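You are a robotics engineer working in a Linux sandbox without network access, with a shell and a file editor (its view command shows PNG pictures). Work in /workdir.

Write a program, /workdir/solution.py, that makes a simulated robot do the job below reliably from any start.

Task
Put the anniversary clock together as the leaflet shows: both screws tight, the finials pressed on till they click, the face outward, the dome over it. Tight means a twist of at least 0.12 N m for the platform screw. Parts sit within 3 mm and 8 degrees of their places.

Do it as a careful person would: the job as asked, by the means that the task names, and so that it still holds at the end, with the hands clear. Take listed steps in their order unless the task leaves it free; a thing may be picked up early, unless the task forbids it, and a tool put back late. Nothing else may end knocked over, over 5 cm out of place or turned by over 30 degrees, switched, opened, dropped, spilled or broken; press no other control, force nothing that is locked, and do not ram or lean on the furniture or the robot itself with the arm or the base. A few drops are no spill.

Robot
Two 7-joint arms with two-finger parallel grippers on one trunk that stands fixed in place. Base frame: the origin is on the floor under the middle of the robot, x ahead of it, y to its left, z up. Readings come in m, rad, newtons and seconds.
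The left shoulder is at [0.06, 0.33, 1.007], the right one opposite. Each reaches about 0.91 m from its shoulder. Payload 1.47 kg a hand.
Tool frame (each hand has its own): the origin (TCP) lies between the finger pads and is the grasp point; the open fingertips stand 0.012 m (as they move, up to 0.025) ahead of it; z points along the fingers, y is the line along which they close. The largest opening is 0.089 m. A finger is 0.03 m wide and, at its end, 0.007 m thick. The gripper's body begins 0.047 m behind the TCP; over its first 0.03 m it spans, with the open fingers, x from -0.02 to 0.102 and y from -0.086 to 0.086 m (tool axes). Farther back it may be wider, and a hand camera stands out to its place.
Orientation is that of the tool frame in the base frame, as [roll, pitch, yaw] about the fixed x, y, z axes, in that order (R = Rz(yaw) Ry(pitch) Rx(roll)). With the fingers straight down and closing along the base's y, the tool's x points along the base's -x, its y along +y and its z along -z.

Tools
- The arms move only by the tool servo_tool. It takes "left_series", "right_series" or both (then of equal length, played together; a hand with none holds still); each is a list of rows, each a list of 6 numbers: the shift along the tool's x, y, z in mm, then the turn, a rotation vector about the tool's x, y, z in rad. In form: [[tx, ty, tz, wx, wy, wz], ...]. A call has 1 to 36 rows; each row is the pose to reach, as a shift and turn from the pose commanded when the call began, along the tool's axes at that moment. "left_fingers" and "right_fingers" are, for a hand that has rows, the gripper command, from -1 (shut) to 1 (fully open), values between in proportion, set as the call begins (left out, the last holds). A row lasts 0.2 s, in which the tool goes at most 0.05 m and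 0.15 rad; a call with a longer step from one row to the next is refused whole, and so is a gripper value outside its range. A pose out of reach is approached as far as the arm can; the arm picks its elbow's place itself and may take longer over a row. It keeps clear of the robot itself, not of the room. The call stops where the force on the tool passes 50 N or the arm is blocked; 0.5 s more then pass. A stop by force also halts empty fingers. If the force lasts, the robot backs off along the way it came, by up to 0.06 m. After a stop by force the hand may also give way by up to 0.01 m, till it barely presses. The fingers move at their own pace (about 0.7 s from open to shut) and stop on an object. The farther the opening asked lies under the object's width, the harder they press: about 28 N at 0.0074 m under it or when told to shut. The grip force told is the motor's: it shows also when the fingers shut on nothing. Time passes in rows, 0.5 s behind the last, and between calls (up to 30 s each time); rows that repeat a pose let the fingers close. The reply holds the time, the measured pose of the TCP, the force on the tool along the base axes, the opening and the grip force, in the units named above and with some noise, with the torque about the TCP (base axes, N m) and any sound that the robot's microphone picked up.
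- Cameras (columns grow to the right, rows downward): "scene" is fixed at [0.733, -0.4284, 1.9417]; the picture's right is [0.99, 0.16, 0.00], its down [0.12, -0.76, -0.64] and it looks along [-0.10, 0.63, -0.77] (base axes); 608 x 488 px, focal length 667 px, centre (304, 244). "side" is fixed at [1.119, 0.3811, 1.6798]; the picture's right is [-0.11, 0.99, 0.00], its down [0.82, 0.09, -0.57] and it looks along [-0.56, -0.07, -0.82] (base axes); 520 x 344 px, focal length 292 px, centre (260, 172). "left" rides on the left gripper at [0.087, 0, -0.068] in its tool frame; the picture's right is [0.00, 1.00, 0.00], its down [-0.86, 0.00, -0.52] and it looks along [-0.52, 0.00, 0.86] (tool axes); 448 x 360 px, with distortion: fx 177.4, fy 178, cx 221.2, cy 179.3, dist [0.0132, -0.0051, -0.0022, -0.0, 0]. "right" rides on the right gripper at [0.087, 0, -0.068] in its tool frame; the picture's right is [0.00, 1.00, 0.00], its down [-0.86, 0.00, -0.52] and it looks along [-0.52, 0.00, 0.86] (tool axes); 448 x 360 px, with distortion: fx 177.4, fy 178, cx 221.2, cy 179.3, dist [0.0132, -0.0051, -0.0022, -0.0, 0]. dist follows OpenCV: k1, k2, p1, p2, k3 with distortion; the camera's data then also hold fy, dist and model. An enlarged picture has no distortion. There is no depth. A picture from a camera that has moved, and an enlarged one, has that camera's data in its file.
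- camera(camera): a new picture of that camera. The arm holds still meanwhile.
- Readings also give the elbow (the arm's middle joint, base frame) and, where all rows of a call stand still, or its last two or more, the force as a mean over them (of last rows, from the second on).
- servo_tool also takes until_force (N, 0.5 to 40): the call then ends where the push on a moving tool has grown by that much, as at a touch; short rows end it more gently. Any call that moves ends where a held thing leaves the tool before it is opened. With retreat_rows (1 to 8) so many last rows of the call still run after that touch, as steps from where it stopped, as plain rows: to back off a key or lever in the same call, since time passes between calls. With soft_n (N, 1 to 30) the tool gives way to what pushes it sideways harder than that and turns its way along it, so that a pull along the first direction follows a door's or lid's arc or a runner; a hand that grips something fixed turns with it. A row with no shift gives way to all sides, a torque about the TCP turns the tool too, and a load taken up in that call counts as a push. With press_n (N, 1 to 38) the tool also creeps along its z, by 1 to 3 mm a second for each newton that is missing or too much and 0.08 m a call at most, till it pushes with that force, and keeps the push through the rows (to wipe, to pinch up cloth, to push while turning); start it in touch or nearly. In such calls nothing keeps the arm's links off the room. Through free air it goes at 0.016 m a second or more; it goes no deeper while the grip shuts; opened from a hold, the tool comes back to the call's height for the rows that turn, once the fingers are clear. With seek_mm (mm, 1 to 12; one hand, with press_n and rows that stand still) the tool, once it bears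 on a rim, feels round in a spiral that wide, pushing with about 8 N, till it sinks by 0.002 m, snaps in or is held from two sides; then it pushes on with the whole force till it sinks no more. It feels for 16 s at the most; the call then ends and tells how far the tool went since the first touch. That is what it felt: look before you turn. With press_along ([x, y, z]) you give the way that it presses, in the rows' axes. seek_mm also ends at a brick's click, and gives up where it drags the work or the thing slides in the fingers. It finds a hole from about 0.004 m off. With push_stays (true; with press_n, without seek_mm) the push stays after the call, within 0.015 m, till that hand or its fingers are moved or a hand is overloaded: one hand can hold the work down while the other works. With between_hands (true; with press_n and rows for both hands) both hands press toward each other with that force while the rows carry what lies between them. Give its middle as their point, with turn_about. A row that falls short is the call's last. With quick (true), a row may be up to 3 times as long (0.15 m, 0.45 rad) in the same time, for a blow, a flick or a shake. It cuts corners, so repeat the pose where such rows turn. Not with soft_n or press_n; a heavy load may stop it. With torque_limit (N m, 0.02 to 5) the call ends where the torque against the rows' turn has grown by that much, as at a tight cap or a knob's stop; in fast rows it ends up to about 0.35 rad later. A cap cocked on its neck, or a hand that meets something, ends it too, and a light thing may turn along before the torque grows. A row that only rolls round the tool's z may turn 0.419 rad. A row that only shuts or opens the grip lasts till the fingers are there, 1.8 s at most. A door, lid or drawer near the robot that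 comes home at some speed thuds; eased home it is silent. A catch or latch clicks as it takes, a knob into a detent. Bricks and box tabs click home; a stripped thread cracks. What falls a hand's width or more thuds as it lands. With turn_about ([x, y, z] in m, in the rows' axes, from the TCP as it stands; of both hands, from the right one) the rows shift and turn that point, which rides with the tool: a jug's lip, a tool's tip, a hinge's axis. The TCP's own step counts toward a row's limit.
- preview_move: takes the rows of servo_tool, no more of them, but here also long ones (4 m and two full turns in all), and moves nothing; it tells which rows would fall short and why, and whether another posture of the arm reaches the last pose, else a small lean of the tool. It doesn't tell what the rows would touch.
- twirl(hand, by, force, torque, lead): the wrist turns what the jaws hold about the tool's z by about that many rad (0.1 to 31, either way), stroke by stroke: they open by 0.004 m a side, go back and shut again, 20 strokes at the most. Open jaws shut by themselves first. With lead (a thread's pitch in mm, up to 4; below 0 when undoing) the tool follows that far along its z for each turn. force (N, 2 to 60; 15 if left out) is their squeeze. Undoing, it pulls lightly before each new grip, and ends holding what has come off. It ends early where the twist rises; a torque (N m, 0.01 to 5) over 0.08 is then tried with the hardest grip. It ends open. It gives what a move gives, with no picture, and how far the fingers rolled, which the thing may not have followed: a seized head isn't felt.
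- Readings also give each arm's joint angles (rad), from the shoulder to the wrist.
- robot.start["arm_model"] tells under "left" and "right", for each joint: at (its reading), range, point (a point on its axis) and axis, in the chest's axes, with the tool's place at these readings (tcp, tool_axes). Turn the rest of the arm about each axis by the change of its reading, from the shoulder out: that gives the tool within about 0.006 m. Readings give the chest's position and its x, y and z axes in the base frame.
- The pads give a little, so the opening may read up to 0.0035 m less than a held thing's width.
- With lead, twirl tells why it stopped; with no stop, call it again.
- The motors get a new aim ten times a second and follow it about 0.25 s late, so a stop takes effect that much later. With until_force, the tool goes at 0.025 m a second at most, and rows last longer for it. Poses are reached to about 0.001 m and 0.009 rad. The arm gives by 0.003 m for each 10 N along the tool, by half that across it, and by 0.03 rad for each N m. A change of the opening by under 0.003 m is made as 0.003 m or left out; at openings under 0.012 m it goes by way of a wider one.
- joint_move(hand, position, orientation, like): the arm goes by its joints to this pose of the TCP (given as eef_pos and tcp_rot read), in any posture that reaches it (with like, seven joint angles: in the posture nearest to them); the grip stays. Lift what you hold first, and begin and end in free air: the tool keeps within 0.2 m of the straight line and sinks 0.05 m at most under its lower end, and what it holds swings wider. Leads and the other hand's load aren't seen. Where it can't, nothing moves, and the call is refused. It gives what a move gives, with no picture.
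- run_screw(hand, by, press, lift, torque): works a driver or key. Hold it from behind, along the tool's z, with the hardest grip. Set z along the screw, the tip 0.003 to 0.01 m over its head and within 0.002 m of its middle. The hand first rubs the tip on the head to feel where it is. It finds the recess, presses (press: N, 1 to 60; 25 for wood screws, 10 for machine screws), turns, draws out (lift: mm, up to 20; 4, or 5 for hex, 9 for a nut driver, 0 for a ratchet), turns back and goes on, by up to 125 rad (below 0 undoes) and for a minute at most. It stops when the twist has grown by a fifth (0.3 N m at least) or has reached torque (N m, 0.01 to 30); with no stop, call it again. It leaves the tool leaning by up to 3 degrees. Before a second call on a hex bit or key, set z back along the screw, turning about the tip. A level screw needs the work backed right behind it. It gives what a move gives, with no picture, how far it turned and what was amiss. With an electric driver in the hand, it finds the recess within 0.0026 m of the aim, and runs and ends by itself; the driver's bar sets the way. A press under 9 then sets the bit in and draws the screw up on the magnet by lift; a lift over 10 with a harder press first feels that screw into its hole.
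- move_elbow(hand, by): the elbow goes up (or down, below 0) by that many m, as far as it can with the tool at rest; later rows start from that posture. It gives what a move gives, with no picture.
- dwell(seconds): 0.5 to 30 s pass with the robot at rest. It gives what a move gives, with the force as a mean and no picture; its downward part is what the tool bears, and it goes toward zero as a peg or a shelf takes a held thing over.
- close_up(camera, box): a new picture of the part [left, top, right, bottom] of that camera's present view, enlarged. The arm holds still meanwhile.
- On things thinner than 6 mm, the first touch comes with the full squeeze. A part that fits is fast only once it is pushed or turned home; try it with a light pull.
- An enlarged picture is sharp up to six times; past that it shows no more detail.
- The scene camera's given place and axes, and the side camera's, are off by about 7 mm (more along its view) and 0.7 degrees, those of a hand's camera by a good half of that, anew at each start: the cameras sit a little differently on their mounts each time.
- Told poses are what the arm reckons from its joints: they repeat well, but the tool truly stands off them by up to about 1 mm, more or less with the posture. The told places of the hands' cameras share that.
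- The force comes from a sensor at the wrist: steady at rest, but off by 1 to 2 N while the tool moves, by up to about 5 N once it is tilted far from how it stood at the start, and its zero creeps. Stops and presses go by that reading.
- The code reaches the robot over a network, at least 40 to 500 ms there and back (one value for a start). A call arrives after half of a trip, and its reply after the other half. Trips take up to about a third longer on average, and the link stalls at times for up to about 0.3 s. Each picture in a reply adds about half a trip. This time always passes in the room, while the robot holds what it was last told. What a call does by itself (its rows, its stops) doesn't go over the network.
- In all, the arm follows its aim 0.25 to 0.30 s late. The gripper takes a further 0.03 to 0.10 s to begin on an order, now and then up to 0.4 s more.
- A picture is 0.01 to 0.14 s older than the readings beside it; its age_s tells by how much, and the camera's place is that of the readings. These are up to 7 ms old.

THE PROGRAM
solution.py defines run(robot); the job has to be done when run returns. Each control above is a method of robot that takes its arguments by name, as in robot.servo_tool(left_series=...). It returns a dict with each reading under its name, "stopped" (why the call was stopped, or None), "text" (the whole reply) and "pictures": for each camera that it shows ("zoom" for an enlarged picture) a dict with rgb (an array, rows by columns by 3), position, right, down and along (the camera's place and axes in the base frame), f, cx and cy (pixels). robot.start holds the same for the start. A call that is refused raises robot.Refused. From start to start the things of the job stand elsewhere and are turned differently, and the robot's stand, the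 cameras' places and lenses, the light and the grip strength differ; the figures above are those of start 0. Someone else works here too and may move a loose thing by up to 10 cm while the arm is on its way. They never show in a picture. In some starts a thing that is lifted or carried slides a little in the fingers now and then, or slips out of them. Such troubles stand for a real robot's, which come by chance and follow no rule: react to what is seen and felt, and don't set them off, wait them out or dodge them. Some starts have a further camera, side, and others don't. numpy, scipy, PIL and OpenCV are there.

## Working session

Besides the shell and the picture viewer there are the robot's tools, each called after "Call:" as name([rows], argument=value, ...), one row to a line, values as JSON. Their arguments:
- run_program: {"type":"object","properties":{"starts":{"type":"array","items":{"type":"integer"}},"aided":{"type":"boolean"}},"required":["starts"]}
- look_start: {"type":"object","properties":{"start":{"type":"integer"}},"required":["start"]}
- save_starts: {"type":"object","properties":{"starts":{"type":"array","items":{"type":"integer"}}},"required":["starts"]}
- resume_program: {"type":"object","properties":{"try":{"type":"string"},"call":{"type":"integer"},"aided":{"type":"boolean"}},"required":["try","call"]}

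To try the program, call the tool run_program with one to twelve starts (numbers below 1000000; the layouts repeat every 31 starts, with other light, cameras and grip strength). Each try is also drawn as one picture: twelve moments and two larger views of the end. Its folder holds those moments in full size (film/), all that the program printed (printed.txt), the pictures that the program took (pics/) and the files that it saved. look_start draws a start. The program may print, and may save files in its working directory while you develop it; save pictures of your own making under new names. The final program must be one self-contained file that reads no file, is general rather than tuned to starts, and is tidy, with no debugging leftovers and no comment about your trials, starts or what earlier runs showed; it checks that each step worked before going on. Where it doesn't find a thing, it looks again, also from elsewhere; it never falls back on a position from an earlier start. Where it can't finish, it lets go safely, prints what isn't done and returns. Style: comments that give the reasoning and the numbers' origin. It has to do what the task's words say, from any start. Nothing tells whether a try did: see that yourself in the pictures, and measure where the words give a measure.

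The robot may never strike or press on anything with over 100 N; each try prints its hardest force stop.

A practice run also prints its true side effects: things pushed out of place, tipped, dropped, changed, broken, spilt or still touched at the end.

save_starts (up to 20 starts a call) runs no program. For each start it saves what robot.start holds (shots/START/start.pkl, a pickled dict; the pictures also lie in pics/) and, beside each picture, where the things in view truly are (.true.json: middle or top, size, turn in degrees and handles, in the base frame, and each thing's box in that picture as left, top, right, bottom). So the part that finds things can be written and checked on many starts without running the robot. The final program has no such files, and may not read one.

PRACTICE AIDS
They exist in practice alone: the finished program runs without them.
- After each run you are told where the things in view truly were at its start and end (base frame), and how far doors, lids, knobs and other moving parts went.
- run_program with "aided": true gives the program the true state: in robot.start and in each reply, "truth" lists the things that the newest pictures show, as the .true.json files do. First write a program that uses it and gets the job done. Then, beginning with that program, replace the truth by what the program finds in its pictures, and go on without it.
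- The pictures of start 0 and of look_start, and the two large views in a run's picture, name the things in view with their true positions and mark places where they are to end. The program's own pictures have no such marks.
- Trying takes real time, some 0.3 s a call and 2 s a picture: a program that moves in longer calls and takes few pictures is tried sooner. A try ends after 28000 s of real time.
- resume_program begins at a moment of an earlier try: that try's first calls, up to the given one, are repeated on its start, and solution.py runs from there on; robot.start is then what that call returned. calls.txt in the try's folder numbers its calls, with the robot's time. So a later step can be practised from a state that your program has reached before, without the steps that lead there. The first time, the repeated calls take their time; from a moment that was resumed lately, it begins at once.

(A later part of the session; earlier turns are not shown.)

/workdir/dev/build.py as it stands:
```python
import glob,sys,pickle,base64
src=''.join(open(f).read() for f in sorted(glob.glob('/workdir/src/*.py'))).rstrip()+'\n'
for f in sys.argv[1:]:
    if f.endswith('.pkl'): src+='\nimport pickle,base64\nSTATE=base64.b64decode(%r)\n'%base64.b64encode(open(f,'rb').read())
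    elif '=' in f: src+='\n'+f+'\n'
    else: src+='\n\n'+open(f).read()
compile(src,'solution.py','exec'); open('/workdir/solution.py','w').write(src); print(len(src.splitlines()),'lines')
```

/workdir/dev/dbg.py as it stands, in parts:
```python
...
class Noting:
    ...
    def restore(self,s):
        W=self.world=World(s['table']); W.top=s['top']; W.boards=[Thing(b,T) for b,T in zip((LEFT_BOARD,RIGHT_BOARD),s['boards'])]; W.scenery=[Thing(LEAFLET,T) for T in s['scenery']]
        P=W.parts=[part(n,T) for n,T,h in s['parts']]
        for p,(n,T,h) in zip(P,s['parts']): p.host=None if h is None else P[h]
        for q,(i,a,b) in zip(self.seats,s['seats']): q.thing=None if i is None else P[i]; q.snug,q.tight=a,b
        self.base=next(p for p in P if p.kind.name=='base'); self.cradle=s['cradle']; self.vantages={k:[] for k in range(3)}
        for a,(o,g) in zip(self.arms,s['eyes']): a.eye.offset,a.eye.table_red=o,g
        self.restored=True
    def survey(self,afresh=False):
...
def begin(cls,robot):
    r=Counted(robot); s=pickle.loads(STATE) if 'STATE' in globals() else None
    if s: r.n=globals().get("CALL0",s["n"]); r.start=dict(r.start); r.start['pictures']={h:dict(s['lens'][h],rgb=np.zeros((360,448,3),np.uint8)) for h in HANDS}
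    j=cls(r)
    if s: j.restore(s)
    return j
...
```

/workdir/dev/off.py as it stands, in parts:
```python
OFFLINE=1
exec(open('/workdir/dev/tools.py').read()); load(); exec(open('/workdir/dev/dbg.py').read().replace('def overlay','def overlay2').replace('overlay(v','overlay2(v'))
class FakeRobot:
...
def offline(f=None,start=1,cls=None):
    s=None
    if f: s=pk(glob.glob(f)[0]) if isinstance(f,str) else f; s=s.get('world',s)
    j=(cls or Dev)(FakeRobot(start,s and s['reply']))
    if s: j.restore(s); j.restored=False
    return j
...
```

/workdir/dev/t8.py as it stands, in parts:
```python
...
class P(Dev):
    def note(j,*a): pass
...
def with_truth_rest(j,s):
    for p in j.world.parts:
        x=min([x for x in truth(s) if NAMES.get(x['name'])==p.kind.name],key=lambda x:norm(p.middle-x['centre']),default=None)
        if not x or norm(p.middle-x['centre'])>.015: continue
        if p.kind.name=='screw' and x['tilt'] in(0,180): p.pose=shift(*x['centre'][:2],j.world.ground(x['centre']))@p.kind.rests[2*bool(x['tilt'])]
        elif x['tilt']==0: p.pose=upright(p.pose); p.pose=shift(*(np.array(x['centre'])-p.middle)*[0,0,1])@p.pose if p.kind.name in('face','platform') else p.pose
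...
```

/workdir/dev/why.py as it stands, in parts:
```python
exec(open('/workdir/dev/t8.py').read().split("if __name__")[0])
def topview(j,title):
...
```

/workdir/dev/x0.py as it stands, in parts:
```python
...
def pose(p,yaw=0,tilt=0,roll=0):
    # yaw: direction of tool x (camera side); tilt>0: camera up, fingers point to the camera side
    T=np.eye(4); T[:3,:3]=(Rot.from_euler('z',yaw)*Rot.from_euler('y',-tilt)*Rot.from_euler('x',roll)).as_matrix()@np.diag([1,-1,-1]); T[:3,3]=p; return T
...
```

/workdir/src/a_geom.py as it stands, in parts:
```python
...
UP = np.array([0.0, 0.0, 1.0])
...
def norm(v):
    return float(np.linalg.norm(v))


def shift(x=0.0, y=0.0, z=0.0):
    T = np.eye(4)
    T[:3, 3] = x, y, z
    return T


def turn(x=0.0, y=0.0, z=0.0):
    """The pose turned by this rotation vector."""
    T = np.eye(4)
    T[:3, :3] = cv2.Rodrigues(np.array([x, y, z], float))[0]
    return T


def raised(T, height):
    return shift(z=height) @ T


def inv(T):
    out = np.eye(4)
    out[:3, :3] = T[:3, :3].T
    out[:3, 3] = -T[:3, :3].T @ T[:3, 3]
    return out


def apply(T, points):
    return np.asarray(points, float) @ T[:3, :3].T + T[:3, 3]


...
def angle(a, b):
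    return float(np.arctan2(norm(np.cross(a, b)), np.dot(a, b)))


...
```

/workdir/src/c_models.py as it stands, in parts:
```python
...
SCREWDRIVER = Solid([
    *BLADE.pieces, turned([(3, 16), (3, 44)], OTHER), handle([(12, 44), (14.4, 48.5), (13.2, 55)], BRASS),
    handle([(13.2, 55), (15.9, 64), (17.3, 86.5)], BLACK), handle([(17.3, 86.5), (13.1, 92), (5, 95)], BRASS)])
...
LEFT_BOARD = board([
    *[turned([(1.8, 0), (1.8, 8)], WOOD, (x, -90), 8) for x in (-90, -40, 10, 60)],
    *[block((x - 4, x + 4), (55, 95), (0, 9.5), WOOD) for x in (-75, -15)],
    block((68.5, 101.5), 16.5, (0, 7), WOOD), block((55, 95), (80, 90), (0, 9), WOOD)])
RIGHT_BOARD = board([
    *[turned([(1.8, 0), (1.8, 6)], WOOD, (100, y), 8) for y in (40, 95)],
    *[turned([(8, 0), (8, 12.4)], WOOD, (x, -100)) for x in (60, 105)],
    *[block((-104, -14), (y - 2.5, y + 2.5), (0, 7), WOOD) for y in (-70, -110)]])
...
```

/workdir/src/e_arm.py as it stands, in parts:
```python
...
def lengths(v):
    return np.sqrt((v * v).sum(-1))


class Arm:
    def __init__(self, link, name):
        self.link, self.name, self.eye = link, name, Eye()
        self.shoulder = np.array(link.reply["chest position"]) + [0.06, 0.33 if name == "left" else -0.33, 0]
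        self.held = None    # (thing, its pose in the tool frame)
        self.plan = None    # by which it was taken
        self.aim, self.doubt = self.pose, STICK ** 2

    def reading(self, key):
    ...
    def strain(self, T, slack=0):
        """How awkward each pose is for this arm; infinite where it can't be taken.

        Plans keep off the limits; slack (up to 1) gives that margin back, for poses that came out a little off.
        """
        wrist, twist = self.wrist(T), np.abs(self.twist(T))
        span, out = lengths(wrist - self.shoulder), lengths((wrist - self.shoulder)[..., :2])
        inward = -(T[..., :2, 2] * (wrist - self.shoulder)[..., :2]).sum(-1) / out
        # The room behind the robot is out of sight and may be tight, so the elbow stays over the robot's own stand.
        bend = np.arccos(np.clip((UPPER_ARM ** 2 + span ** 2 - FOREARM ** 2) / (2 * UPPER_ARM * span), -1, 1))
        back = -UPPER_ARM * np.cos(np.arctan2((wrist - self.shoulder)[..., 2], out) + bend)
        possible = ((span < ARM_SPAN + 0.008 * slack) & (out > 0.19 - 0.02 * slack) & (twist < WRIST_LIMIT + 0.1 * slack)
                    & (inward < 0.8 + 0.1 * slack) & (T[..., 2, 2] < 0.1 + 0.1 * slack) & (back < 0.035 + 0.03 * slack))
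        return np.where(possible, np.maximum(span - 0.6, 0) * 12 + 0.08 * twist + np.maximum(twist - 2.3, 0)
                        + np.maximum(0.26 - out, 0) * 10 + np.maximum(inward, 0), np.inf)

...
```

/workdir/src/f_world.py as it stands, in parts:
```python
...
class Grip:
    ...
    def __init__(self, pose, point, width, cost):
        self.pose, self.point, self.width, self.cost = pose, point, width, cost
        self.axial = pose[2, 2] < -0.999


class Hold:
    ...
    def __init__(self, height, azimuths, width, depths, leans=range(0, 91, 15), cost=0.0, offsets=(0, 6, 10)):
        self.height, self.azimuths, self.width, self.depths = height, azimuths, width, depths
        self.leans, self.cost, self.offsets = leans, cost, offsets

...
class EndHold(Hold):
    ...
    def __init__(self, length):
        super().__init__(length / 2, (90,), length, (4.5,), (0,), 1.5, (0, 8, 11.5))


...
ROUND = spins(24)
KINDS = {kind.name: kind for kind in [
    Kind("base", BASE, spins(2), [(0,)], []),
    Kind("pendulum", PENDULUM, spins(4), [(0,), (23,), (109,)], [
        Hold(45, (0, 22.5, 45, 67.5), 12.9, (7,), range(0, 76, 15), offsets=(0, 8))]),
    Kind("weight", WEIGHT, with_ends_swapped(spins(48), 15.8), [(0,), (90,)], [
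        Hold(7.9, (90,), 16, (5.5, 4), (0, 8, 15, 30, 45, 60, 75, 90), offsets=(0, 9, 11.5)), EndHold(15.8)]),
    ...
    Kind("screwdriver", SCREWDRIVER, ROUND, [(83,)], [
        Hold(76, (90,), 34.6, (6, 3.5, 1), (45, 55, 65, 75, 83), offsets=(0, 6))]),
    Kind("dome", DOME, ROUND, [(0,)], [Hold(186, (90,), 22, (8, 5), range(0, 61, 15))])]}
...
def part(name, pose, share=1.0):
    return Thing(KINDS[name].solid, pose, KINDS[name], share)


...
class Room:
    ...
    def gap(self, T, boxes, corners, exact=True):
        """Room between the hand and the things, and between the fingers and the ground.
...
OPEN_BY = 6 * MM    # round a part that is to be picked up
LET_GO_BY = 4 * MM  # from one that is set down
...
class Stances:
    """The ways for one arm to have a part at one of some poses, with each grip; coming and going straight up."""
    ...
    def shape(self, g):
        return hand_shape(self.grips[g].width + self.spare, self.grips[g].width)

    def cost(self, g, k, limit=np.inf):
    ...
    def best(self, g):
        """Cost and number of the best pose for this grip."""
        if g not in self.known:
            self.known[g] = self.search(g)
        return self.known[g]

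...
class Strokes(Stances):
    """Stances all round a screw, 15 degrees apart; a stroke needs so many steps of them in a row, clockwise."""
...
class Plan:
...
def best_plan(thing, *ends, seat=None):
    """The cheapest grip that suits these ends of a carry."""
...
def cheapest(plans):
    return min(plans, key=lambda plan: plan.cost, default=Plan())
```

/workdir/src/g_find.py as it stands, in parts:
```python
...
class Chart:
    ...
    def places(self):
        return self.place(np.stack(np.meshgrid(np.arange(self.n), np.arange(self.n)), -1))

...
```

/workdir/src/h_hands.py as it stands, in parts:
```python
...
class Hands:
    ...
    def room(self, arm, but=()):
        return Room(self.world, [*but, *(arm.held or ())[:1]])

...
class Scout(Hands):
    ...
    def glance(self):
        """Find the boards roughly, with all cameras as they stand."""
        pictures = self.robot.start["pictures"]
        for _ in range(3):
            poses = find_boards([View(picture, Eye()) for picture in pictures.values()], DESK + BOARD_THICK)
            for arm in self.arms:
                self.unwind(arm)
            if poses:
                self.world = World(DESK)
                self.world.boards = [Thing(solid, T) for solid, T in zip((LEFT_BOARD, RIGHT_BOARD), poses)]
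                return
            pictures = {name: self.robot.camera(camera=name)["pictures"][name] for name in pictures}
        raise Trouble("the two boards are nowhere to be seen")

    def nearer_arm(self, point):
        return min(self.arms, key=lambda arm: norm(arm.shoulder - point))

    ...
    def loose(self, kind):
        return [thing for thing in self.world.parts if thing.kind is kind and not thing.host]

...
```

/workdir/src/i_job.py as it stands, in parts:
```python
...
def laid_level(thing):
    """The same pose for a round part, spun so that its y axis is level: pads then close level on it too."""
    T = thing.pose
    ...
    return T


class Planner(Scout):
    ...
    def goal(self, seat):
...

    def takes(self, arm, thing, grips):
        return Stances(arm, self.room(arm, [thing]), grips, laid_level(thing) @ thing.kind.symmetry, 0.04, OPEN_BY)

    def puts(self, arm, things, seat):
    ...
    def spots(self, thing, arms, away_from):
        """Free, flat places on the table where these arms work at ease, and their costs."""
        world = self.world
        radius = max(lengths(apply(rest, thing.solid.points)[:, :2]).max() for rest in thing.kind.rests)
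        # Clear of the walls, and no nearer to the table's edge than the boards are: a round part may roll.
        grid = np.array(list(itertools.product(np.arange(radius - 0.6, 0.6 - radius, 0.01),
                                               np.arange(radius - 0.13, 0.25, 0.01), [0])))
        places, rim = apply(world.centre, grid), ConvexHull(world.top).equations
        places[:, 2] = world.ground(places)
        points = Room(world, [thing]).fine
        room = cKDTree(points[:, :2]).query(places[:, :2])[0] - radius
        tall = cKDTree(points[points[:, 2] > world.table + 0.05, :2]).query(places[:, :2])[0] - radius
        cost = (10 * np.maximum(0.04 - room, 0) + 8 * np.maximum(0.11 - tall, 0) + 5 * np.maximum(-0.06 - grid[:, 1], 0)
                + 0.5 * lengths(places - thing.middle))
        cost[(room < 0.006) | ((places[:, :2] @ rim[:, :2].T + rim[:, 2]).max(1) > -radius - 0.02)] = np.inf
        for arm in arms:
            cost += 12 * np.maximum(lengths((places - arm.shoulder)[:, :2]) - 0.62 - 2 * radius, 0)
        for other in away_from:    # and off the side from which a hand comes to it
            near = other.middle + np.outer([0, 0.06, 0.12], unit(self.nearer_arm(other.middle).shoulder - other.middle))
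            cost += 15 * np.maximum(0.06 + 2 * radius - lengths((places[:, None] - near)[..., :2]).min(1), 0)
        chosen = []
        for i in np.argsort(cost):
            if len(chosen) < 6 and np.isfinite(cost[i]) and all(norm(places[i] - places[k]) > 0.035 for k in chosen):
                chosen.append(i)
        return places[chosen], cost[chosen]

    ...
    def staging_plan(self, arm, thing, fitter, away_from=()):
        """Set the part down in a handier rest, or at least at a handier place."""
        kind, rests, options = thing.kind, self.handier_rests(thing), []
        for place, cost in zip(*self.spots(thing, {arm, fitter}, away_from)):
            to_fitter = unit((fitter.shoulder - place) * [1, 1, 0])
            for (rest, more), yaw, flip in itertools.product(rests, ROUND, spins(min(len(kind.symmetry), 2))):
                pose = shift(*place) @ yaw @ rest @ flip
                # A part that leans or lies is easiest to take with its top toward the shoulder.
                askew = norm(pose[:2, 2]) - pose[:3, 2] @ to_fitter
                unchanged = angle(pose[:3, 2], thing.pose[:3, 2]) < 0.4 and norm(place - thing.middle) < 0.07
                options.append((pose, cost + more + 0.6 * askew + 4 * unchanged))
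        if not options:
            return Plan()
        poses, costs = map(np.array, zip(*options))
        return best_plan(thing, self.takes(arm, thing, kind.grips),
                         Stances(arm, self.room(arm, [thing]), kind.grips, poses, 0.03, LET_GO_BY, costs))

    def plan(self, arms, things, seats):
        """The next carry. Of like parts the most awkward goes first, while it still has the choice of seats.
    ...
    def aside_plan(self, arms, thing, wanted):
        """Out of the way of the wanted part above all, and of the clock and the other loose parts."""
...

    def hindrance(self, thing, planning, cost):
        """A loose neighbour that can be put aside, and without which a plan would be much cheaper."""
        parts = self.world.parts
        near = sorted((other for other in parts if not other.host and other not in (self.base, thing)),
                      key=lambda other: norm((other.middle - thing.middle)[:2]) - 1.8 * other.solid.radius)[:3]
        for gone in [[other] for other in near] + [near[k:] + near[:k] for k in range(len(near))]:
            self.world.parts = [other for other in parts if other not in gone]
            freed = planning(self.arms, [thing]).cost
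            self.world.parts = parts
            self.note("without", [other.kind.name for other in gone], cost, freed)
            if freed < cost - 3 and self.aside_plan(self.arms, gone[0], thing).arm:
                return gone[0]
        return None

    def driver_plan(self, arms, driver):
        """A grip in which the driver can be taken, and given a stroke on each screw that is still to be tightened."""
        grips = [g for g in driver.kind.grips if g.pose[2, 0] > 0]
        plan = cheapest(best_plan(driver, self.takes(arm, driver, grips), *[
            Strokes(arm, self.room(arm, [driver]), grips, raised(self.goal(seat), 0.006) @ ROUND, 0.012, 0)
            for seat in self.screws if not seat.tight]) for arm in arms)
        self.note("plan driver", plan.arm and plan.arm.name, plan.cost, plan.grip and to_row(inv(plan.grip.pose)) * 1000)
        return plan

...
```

View /tmp/a.png

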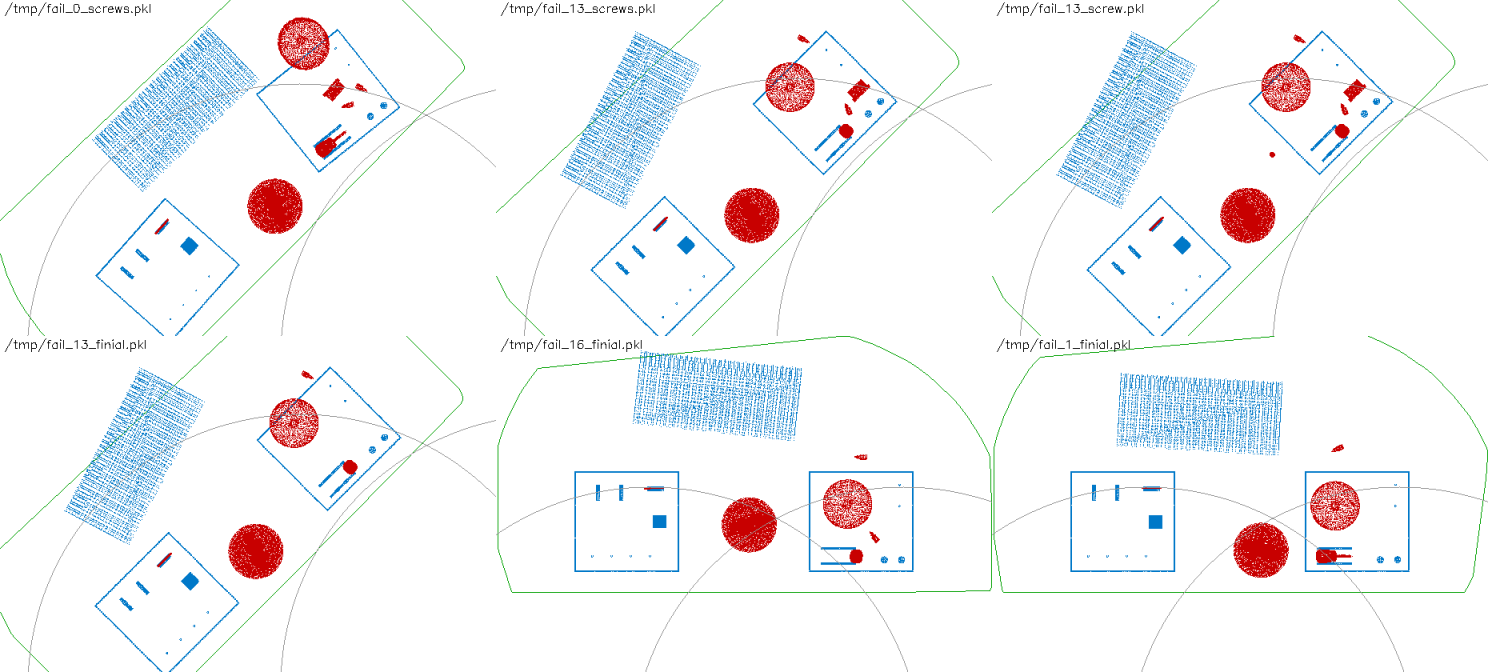

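```bash
cd /workdir && export OMP_NUM_THREADS=1 OPENBLAS_NUM_THREADS=1; python - <<'E'
def sub(f,a,b,n=1):
    s=open(f).read(); assert s.count(a)==n,(f,a,s.count(a)); open(f,'w').write(s.replace(a,b))
sub('src/f_world.py','super().__init__(length / 2, (90,), length','super().__init__(length / 2, (90, 270), length')
sub('src/e_arm.py','''        self.plan = None    # by which it was taken
''','''        self.plan = None    # by which it was taken
        self.rear = 0.035   # how far the elbow may go behind the shoulder
''')
sub('src/e_arm.py','(back < 0.035 + 0.03 * slack)','(back < self.rear + 0.03 * slack)')
sub('src/h_hands.py','''(LEFT_BOARD, RIGHT_BOARD), poses)]
                return
''','''(LEFT_BOARD, RIGHT_BOARD), poses)]
                self.allow_elbows()
                return
''')
sub('src/h_hands.py','''    def nearer_arm(self''','''    def allow_elbows(self):
        """Where the robot stands askew to the table, the nearer arm has room behind it, back to the other shoulder."""
        ahead = [apply(inv(self.world.centre), arm.shoulder)[1] for arm in self.arms]
        for arm, own in zip(self.arms, ahead):
            arm.rear += max(own - min(ahead) - 0.1, 0)

    def nearer_arm(self''')
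sub('dev/dbg.py',"        self.restored=True","        self.restored=True; self.allow_elbows()")
sub('src/i_job.py','''                + 0.5 * lengths(places - thing.middle))''','''                + 10 * np.maximum(np.abs(grid[:, 0]) - 0.4, 0) + 0.5 * lengths(places - thing.middle))''')
sub('dev/t8.py',"if not x or norm","if not x or p.solid is SCREWDRIVER or norm")
E
rm /tmp/fail*; (timeout 570 python dev/t8.py 0 1 11 12 5 > /tmp/o1 2>&1 &  timeout 570 python dev/t8.py 13 16 6 > /tmp/o2 2>&1; wait); cat /tmp/o1 /tmp/o2; ls /tmp/fail*
```

```text
0: plat l5.5 screw l9.3(t180>76 h20 [647. 317.]) screw l5.9(t46>0 h0 [622. 405.]) scre l3.5 **tighten the screws: no hand can take the screwdriver as it lies** fini l3.5  52s
1: plat l6.2 drv r3.7 finial r9.5(t90>90 h0 [580. 150.]) dome l1.8(t0>0 h0 [763. 131.]) finial r8.0(t91>90 h0 [ 667. -143.])  64s
11: weight l6.7(t89>90 h0 [585. -35.]) screw r9.7(t180>76 h14 [ 632. -222.]) dome l1.7(t0>0 h0 [781. 120.]) screw r5.7(t46>0 h0 [ 665. -144.]) dome l1.1(t0>0 h0 [781. 120.]) dome l1.1(t0>0 h0 [781. 120.]) screw l10.2(t46>46 h0 [567. -33.]) drv r2.3 finial r8.0(t91>90 h0 [ 649. -119.])  94s
12: screw r4.5(t0>0 h0 [557. -21.]) drv l2.3 finial r6.0(t90>90 h0 [581. -39.]) fini r3.5  44s
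5: plat l4.2 screw l5.9(t0>0 h0 [679. 225.]) screw r4.3(t0>0 h0 [564. -37.]) drv l2.2 finial r7.5(t90>90 h0 [577. -35.]) dome r2.5(t0>0 h0 [801. -10.])  60s
13: plat l5.8 screwd l1.4(t82>83 h0 [660. 536.]) scre l3.3 screw l6.5(t44>0 h0 [571. 382.]) **tighten the screws: no hand can take the screwdriver as it lies** fini l4.1 **fit the finial (1 to go): no hand can take the finial as it lies**[871. 310. 746.] t91 screwd l1.3(t83>82 h-1 [633. 200.])  51s
16: screw r9.1(t46>46 h0 [569. -42.]) screw r5.0(t0>0 h0 [557.  10.]) drv l2.2 dome r2.0(t0>0 h0 [ 725. -428.]) **fit the finial (1 to go): no hand can take the finial as it lies**[ 848. -217.  745.] t90  56s
6: scre l3.2 screw r4.2(t0>0 h0 [566. -41.]) drv l2.2 dome r2.3(t0>0 h0 [ 734. -449.]) finial r8.3(t91>90 h0 [601. -47.])  51s
/tmp/fail_0_screws.pkl
/tmp/fail_13_finial.pkl
/tmp/fail_13_screws.pkl
/tmp/fail_16_finial.pkl
```

```bash
cd /workdir && export OMP_NUM_THREADS=1 OPENBLAS_NUM_THREADS=1; python dev/why.py /tmp/fail_0_screws.pkl /tmp/fail_13_finial.pkl /tmp/fail_16_finial.pkl | sed 's/np.float64//g; s/array//g'; cat > /tmp/d3.py <<'E'
exec(open('/workdir/dev/t8.py').read().split("if __name__")[0])
j=offline('/tmp/fail_0_screws.pkl',0,P); arm=j.arms[0]; print(arm.rear)
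d=j.loose(KINDS['screwdriver'])[0]; G=[g for g in d.kind.grips if g.pose[2,0]>0]
e=Strokes(arm,j.room(arm,[d]),G,raised(j.goal(j.screws[0]),.006)@ROUND,.012,0)
for g in range(0,len(G),9): print('%.0f'%np.degrees(angle(G[g].pose[:3,2],-UP)),''.join('#' if np.isfinite(r) else '.' for r in e.rough[g]),''.join('#' if np.isfinite(r) and np.isfinite(e.cost(g,k)) else '.' for k,r in enumerate(e.rough[g])),np.degrees(np.arctan2(e.tools[g,0,1,2],e.tools[g,0,0,2])))
j=offline('/tmp/fail_16_finial.pkl',16,P); arm=j.arms[1]; th=j.loose(KINDS['finial'])[0]
G=[g for g in th.kind.grips if g.width>.02]; e=j.takes(arm,th,G)
for g in range(len(G)):
    T=e.tools[g]; low=(e.shape(g)[1]@T[:,2,:3].T).min(0)+T[:,2,3]-j.world.table
    print([(round(np.degrees(np.arccos(-T[k,2,2]))),round(float(arm.strain(T[k])),1),round(float(arm.strain(raised(T[k],.04))),1),round(low[k]*1000,1)) for k in range(24) if np.isfinite(arm.strain(T[k]))])
E
python /tmp/d3.py | sed 's/np.float64//g'
```

```text
/tmp/fail_0_screws.pkl left [(45, 29, (0.2)), (45, 9, (1.7)), (45, 18, (0.8))] [([412., 380.]), ([491., 409.])]
/tmp/fail_0_screws.pkl right [(0, 0, (inf)), (45, 36, (0.7)), (45, 0, (inf))] [([412., 380.]), ([491., 409.])]
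/tmp/fail_13_finial.pkl left [871. 310. 746.] 91 az -116 [(0, 0, (inf)), (130, 74, (0.1))] [([397., 440.])]
/tmp/fail_13_finial.pkl right [871. 310. 746.] 91 az -155 [(0, 0, (inf)), (80, 32, (0.4))] [([397., 440.])]
/tmp/fail_16_finial.pkl left [ 848. -217.  745.] 90 az 124 [(0, 0, (inf)), (130, 76, (0.1))] [([670.,  89.])]
/tmp/fail_16_finial.pkl right [ 848. -217.  745.] 90 az 81 [(1, 0, (inf)), (120, 54, (0.2))] [([670.,  89.])]
0.41403238487084515
65 ...#####.......#####.... ...#####.......#####.... -159.48582848625705
75 ....####.......####..... ....####.......####..... -159.48582848625708
45 .########......#######.. .########......#######.. -159.48582848625708
83 .....###.......####..... .....###.......####..... -159.48582848625705
55 .#######.......#######.. .#######.......#######.. -159.48582848625705
[]
[]
[]
[]
[]
[(90, 0.0, 0.0, (-53.9)), (75, 0.0, 0.0, (-26.0)), (60, 0.0, 0.0, (-9.5)), (45, 0.0, 0.0, (-7.8)), (30, 0.0, 0.0, (-5.4))]
[(90, 0.0, 0.0, (-61.9)), (75, 0.0, 0.0, (-33.7)), (60, 0.0, 0.0, (-16.4)), (45, 0.0, 0.0, (-13.4)), (30, 0.0, 0.0, (-9.4))]
[(90, 0.0, 0.0, (-65.4)), (75, 0.0, 0.0, (-37.1)), (60, 0.0, 0.0, (-19.4)), (45, 0.0, 0.0, (-15.9)), (30, 0.0, 0.0, (-11.1))]
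[(90, 0.0, 0.0, (-42.4)), (75, 0.0, 0.0, (-14.9)), (60, 0.0, 0.0, (0.5)), (45, 0.0, 0.0, (0.4)), (30, 0.2, 0.1, (0.4))]
[(90, 0.0, 0.0, (-45.9)), (75, 0.0, 0.0, (-18.3)), (60, 0.0, 0.0, (-2.5)), (45, 0.0, 0.0, (-2.1)), (30, 0.1, 0.1, (-1.4))]
```

```bash
cd /workdir && export OMP_NUM_THREADS=1 OPENBLAS_NUM_THREADS=1; python - <<'E'
def sub(f,a,b,n=1):
    s=open(f).read(); assert s.count(a)==n,(f,a,s.count(a)); open(f,'w').write(s.replace(a,b))
def between(f,a,b,new):
    s=open(f).read(); i=s.index(a); k=s.index(b,i); open(f,'w').write(s[:i]+new+s[k:])
sub('src/f_world.py','length, (4.5,), (0,), 1.5','length, (4.5, 3.2), (0,), 1.5')
sub('src/f_world.py','(6, 3.5, 1), (45, 55, 65, 75, 83), offsets=(0, 6))','(6, 3.5, 1), (25, 35, 45, 55, 65, 75, 83), offsets=(0, 6))')
f='src/i_job.py'
sub(f,'''        grips = [g for g in driver.kind.grips if g.pose[2, 0] > 0]
''','''        grips = [g for g in driver.kind.grips if g.pose[2, 0] > -0.72]    # from lower down the camera can't see the screw
''')
sub(f,'''            cost += 15 * np.maximum(0.06 + 2 * radius - lengths((places[:, None] - near)[..., :2]).min(1), 0)
''','''            apart = lengths((places[:, None] - near)[..., :2]).min(1)
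            cost += 15 * np.maximum(0.06 + 2 * radius + 0.8 * other.solid.radius - apart, 0)
        if away_from:
            cost[lengths((places - thing.middle)[:, :2]) < 0.05] = np.inf
''')
between(f,'    def hindrance','    def driver_plan','''    def hindrance(self, thing, planning, cost):
        """A loose neighbour that, put aside, makes a plan much cheaper; alone if possible, else as the first of several."""
        parts = self.world.parts
        near = sorted((other for other in parts if not other.host and other not in (self.base, thing)),
                      key=lambda other: norm((other.middle - thing.middle)[:2]) - 1.8 * other.solid.radius)[:3]
        asides = [plan for other in near for plan in [self.aside_plan(self.arms, other, thing)] if plan.arm]
        for gone, aside in itertools.product(([], [plan.thing for plan in asides]), asides):
            self.world.parts = [other for other in parts if other not in gone + [aside.thing]]
            self.world.parts.append(part(aside.thing.kind.name, aside.put))
            freed = planning(self.arms, [thing]).cost
            self.world.parts = parts
            self.note("without", aside.thing.kind.name, len(gone), cost, freed)
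            if freed < cost - 3:
                return aside.thing
        return None

''')
E
rm /tmp/fail*; (timeout 570 python dev/t8.py 0 1 11 5 2 > /tmp/o1 2>&1 &  timeout 570 python dev/t8.py 13 16 8 9 > /tmp/o2 2>&1; wait); cat /tmp/o1 /tmp/o2; ls /tmp/fail*
```

```text
0: plat l5.5 screw l9.3(t180>76 h20 [647. 317.]) screw l5.9(t46>0 h0 [622. 405.]) scre l3.5 drv l3.0 fini l3.5  50s
1: plat l6.2 drv r3.7 finial r8.9(t90>90 h0 [580. 150.]) dome r2.0(t0>0 h0 [ 724. -429.]) finial r7.8(t91>90 h0 [ 667. -143.])  65s
11: weight l6.7(t89>90 h0 [585. -35.]) screw r9.7(t180>76 h14 [ 632. -222.]) dome l2.8(t0>0 h0 [758. 590.]) screw r5.7(t46>0 h0 [ 665. -144.]) drv r2.3 finial r7.7(t91>90 h0 [ 653. -117.])  97s
5: plat l4.2 screw l5.9(t0>0 h0 [679. 225.]) screw r4.3(t0>0 h0 [564. -37.]) drv l2.2 finial r7.4(t90>90 h0 [579. -31.]) dome l3.2(t0>0 h0 [610. 607.])  67s
2: screw l8.9(t180>76 h14 [626. 369.]) drv r2.3 finial r6.6(t91>90 h0 [634.  -9.])  66s
13: plat l5.8 screwd l1.7(t82>83 h0 [633. 610.]) scre l3.3 screw l6.5(t44>0 h0 [571. 382.]) drv l2.6 fini l4.1 **fit the finial (1 to go): no hand can take the finial as it lies**[871. 310. 746.] t91 screwd l1.3(t83>82 h-1 [633. 200.])  49s
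16: screw r9.1(t46>46 h0 [569. -42.]) screw r5.0(t0>0 h0 [557.  10.]) drv l2.2 dome r2.1(t0>0 h0 [ 725. -438.]) finial r7.0(t90>90 h0 [582. -35.])  58s
8: plat l5.1 screw r10.0(t180>180 h0 [565. -41.]) screw l8.9(t180>76 h14 [636. 355.]) drv l2.2 dome r3.1(t0>0 h0 [783.  -8.])  64s
9: weight l6.1(t89>90 h0 [588. -32.]) plat l6.1 screw r9.2(t180>76 h20 [565. -45.]) screw r5.9(t46>0 h0 [567. -41.]) drv l2.2 finial r6.4(t91>90 h0 [581. -39.]) dome r2.0(t0>0 h0 [ 654. -429.]) finial r6.3(t91>90 h0 [591. -39.])  88s
/tmp/fail_13_finial.pkl
```

```bash
cd /workdir && export OMP_NUM_THREADS=1 OPENBLAS_NUM_THREADS=1; cat > /tmp/d3.py <<'E'
exec(open('/workdir/dev/t8.py').read().split("if __name__")[0])
j=offline('/tmp/fail_13_finial.pkl',13,P); arm=j.arms[0]; th=j.loose(KINDS['finial'])[0]; print(j.world.table,th.pose)
G=[g for g in th.kind.grips if g.width>.02]; e=j.takes(arm,th,G)
for g in range(len(G)):
    T=e.tools[g]; low=(e.shape(g)[1]@T[:,2,:3].T).min(0)+T[:,2,3]-j.world.table
    r=[(round(np.degrees(np.arccos(-T[k,2,2]))),round(float(arm.strain(T[k])),1),round(float(arm.strain(raised(T[k],.04))),1),round(low[k]*1000,1),round(e.cost(g,k),1)) for k in range(24) if np.isfinite(arm.strain(T[k])) and low[k]>-1]
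    if r: print(r)
class Q(P):
    def note(j,*a): print(a[:6])
j.__class__=Q
seats=[q for q in j.seats if q.kind.name=='finial' and not q.thing]
print(j.hindrance(th,lambda a,t:j.plan(a,t,seats),np.inf))
E
python /tmp/d3.py | sed 's/np.float64//g' | grep -v "^('plan"
```

```text
0.7402810260735379 [[-0.01 -0.89 -0.45  0.88]
 [-0.02  0.45 -0.89  0.32]
 [ 1.   -0.   -0.02  0.75]
 [ 0.    0.    0.    1.  ]]
[(30, 0.3, 0.3, (-5.7), (inf)), (45, 0.0, 0.0, (-8.1), (inf)), (60, 0.0, 0.0, (-9.8), (inf)), (75, 0.1, 0.1, (-26.2), (inf)), (90, 0.1, 0.1, (-54.2), (inf))]
[(30, 0.3, 0.3, (-4.6), (inf)), (45, 0.0, 0.0, (-7.2), (inf)), (60, 0.0, 0.0, (-9.2), (inf)), (75, 0.1, 0.1, (-25.9), (inf)), (90, 0.1, 0.1, (-54.2), (inf))]
[(30, 0.3, 0.2, (-9.7), (inf)), (45, 0.0, 0.0, (-13.8), (inf)), (60, 0.0, 0.0, (-16.8), (inf)), (75, 0.1, 0.1, (-34.0), (inf)), (90, 0.1, 0.1, (-62.1), (inf))]
[(30, 0.3, 0.2, (-8.6), (inf)), (45, 0.0, 0.0, (-12.9), (inf)), (60, 0.0, 0.0, (-16.1), (inf)), (75, 0.1, 0.1, (-33.6), (inf)), (90, 0.1, 0.1, (-62.1), (inf))]
[(30, 0.3, 0.2, (-11.5), (inf)), (45, 0.0, 0.0, (-16.3), (inf)), (60, 0.0, 0.0, (-19.8), (inf)), (75, 0.1, 0.1, (-37.3), (inf)), (90, 0.1, 0.1, (-65.6), (inf))]
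[(30, 0.2, 0.2, (-10.4), (inf)), (45, 0.0, 0.0, (-15.4), (inf)), (60, 0.1, 0.1, (-19.2), (inf)), (75, 0.1, 0.1, (-37.0), (inf)), (90, 0.1, 0.1, (-65.6), (inf))]
[(30, 0.4, 0.4, (0.0), (inf)), (45, 0.0, 0.0, (-0.0), (inf)), (60, 0.0, 0.0, (0.1), (inf)), (75, 0.1, 0.1, (-15.1), (inf)), (90, 0.1, 0.1, (-42.7), (inf))]
[(30, 0.4, 0.4, (1.1), (inf)), (45, 0.0, 0.0, (0.9), (inf)), (60, 0.0, 0.0, (0.8), (inf)), (75, 0.1, 0.1, (-14.8), (inf)), (90, 0.1, 0.1, (-42.7), (inf))]
[(30, 0.4, 0.4, (-1.7), (inf)), (45, 0.0, 0.0, (-2.5), (inf)), (60, 0.0, 0.0, (-2.9), (inf)), (75, 0.1, 0.1, (-18.5), (inf)), (90, 0.1, 0.1, (-46.2), (inf))]
[(30, 0.4, 0.4, (-0.6), (inf)), (45, 0.0, 0.0, (-1.6), (inf)), (60, 0.0, 0.0, (-2.3), (inf)), (75, 0.1, 0.1, (-18.2), (inf)), (90, 0.1, 0.1, (-46.2), (inf))]
[(30, 0.8, 0.8, (-5.7), (inf)), (45, 0.5, 0.5, (-16.5), (inf)), (60, 0.4, 0.4, (-51.4), (inf)), (75, 0.4, 0.4, (-85.4), (inf)), (90, 0.4, 0.4, (-113.3), (inf))]
[(30, 0.8, 0.8, (-4.6), (inf)), (45, 0.5, 0.5, (-15.5), (inf)), (60, 0.4, 0.4, (-50.8), (inf)), (75, 0.4, 0.4, (-85.1), (inf)), (90, 0.4, 0.4, (-113.3), (inf))]
[(30, 0.9, 0.9, (-1.7), (inf)), (45, 0.5, 0.5, (-10.8), (inf)), (60, 0.4, 0.4, (-44.5), (inf)), (75, 0.4, 0.4, (-77.7), (inf)), (90, 0.4, 0.4, (-105.3), (inf))]
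[(30, 0.9, 0.9, (-0.6), (inf)), (45, 0.5, 0.5, (-9.9), (inf)), (60, 0.4, 0.4, (-43.9), (inf)), (75, 0.4, 0.4, (-77.4), (inf)), (90, 0.4, 0.4, (-105.3), (inf))]
[(30, 0.9, 0.9, (0.0), (inf)), (45, 0.5, 0.5, (-8.3), (inf)), (60, 0.4, 0.4, (-41.5), (inf)), (75, 0.4, 0.4, (-74.3), (inf)), (90, 0.4, 0.4, (-101.8), (inf))]
[(30, 0.9, 0.9, (1.1), (inf)), (45, 0.5, 0.5, (-7.4), (inf)), (60, 0.4, 0.4, (-40.8), (inf)), (75, 0.4, 0.4, (-74.0), (inf)), (90, 0.4, 0.4, (-101.8), (inf))]
[(30, 0.7, 0.7, (-11.5), (inf)), (45, 0.5, 0.5, (-24.6), (inf)), (60, 0.4, 0.4, (-61.4), (inf)), (75, 0.4, 0.4, (-96.5), (inf)), (90, 0.4, 0.4, (-124.8), (inf))]
[(30, 0.7, 0.7, (-10.4), (inf)), (45, 0.5, 0.5, (-23.7), (inf)), (60, 0.4, 0.4, (-60.8), (inf)), (75, 0.4, 0.4, (-96.2), (inf)), (90, 0.4, 0.4, (-124.8), (inf))]
[(30, 0.8, 0.7, (-9.7), (inf)), (45, 0.5, 0.5, (-22.1), (inf)), (60, 0.4, 0.4, (-58.4), (inf)), (75, 0.4, 0.4, (-93.2), (inf)), (90, 0.4, 0.4, (-121.3), (inf))]
[(30, 0.7, 0.7, (-8.6), (inf)), (45, 0.5, 0.5, (-21.2), (inf)), (60, 0.4, 0.4, (-57.7), (inf)), (75, 0.4, 0.4, (-92.8), (inf)), (90, 0.4, 0.4, (-121.3), (inf))]
('without', 'dome', 0, inf, inf)
('without', 'screwdriver', 0, inf, inf)
('without', 'dome', 2, inf, inf)
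('without', 'screwdriver', 2, inf, inf)
None
```

```bash
cd /workdir && export OMP_NUM_THREADS=1 OPENBLAS_NUM_THREADS=1; cat > /tmp/d3.py <<'E'
exec(open('/workdir/dev/t8.py').read().split("if __name__")[0])
j=offline('/tmp/fail_13_finial.pkl',13,P); arm=j.arms[0]; th=j.loose(KINDS['finial'])[0]
j.world.parts.remove(j.loose(KINDS['dome'])[0]); B=j.world.boards[1].pose
print(apply(inv(B),[th.pose[:3,3],apply(th.pose,[0,0,.031]),arm.shoulder])*1000)
G=[g for g in th.kind.grips]; e=j.takes(arm,th,G)
for g in range(len(G)):
    for k in np.flatnonzero(np.isfinite(e.rough[g])):
        T=e.tools[g,k]; print(G[g].width,round(np.degrees(np.arccos(-T[2,2]))),np.array(e.room.gap(T,*e.shape(g)))*1000,e.cost(g,k),e.best(g))
print(j.staging_plan(arm,th,arm).cost)
E
python /tmp/d3.py | sed 's/np.float64//g' | grep -v "^('plan"
```

```text
[[  72.75  169.8    -2.38]
 [  82.36  140.33   -3.08]
 [-509.92 -404.29  258.67]]
0.031 30 [-0.78 -6.18] inf (inf, None)
0.031 45 [-1.11 -6.07] inf (inf, None)
0.031 60 [-2.07  0.4 ] inf (inf, None)
0.031 30 [-0.78 -6.18] inf (inf, None)
inf
```

```bash
cd /workdir && export OMP_NUM_THREADS=1 OPENBLAS_NUM_THREADS=1; python - <<'E'
def sub(f,a,b,n=1):
    s=open(f).read(); assert s.count(a)==n,(f,a,s.count(a)); open(f,'w').write(s.replace(a,b))
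f='src/i_job.py'
sub(f,'''    def takes(self, arm, thing, grips):
        return Stances(arm, self.room(arm, [thing]), grips, laid_level(thing) @ thing.kind.symmetry, 0.04, OPEN_BY)
''','''    def takes(self, arm, thing, grips, skew=0.0):
        """With a skew, the fingers come wider open and turned by that much, and swing the part round as they close."""
        about, poses = shift(*thing.middle), laid_level(thing) @ thing.kind.symmetry
        poses = np.concatenate([about @ turn(z=yaw) @ inv(about) @ poses for yaw in {skew, -skew}])
        spare = OPEN_BY + 1.4 * min(thing.solid.radius, 0.025) * np.sin(skew)
        return Stances(arm, self.room(arm, [thing]), grips, poses, 0.04, spare, 10 * skew)
''')
sub(f,'''        return best_plan(thing, self.takes(arm, thing, kind.grips),
                         Stances(arm, self.room(arm, [thing]), kind.grips, poses, 0.03, LET_GO_BY, costs))
''','''        puts, plan = Stances(arm, self.room(arm, [thing]), kind.grips, poses, 0.03, LET_GO_BY, costs), Plan()
        for skew in (0, 0.3, 0.55):
            if plan.cost > costs.min() + 10 * skew + 2 and (not skew or abs(thing.pose[2, 2]) < 0.99 or not kind.round):
                plan = cheapest([plan, best_plan(thing, self.takes(arm, thing, kind.grips, skew), puts)])
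        return plan
''')
E
rm /tmp/fail*; timeout 570 python dev/t8.py 13 1; python dev/build.py dev/dbg.py KEEP=1 MAXT=5
```

```text
13: plat l5.8 screwd l1.7(t82>83 h0 [633. 610.]) scre l3.3 screw l6.5(t44>0 h0 [571. 382.]) drv l2.6 fini l4.1 dome l1.1(t0>0 h0 [364. 917.]) finial l11.5(t91>90 h0 [723. 305.]) screwd l1.3(t83>82 h-1 [633. 200.])  60s
1: plat l6.2 drv r3.7 finial r8.9(t90>90 h0 [580. 150.]) dome r2.0(t0>0 h0 [ 724. -429.]) finial r7.8(t91>90 h0 [ 667. -143.])  65s
2408 lines
```

```bash
cd /workdir && python - <<'E'
s=open('dev/dbg.py').read()
s=s.replace("    j=cls(r)\n","    j=cls(r); j.seats=[q for q in j.seats if q.kind.name not in globals().get('SKIP',())]\n")
open('dev/dbg.py','w').write(s)
E
python dev/build.py dev/dbg.py KEEP=1 MAXT=6 "SKIP=('pendulum','weight')"; df -h /workdir | tail -1; du -sh runs
```

```text
2410 lines
/dev/vda        252G  2.6G   79G   4% /
1.1G	runs
```

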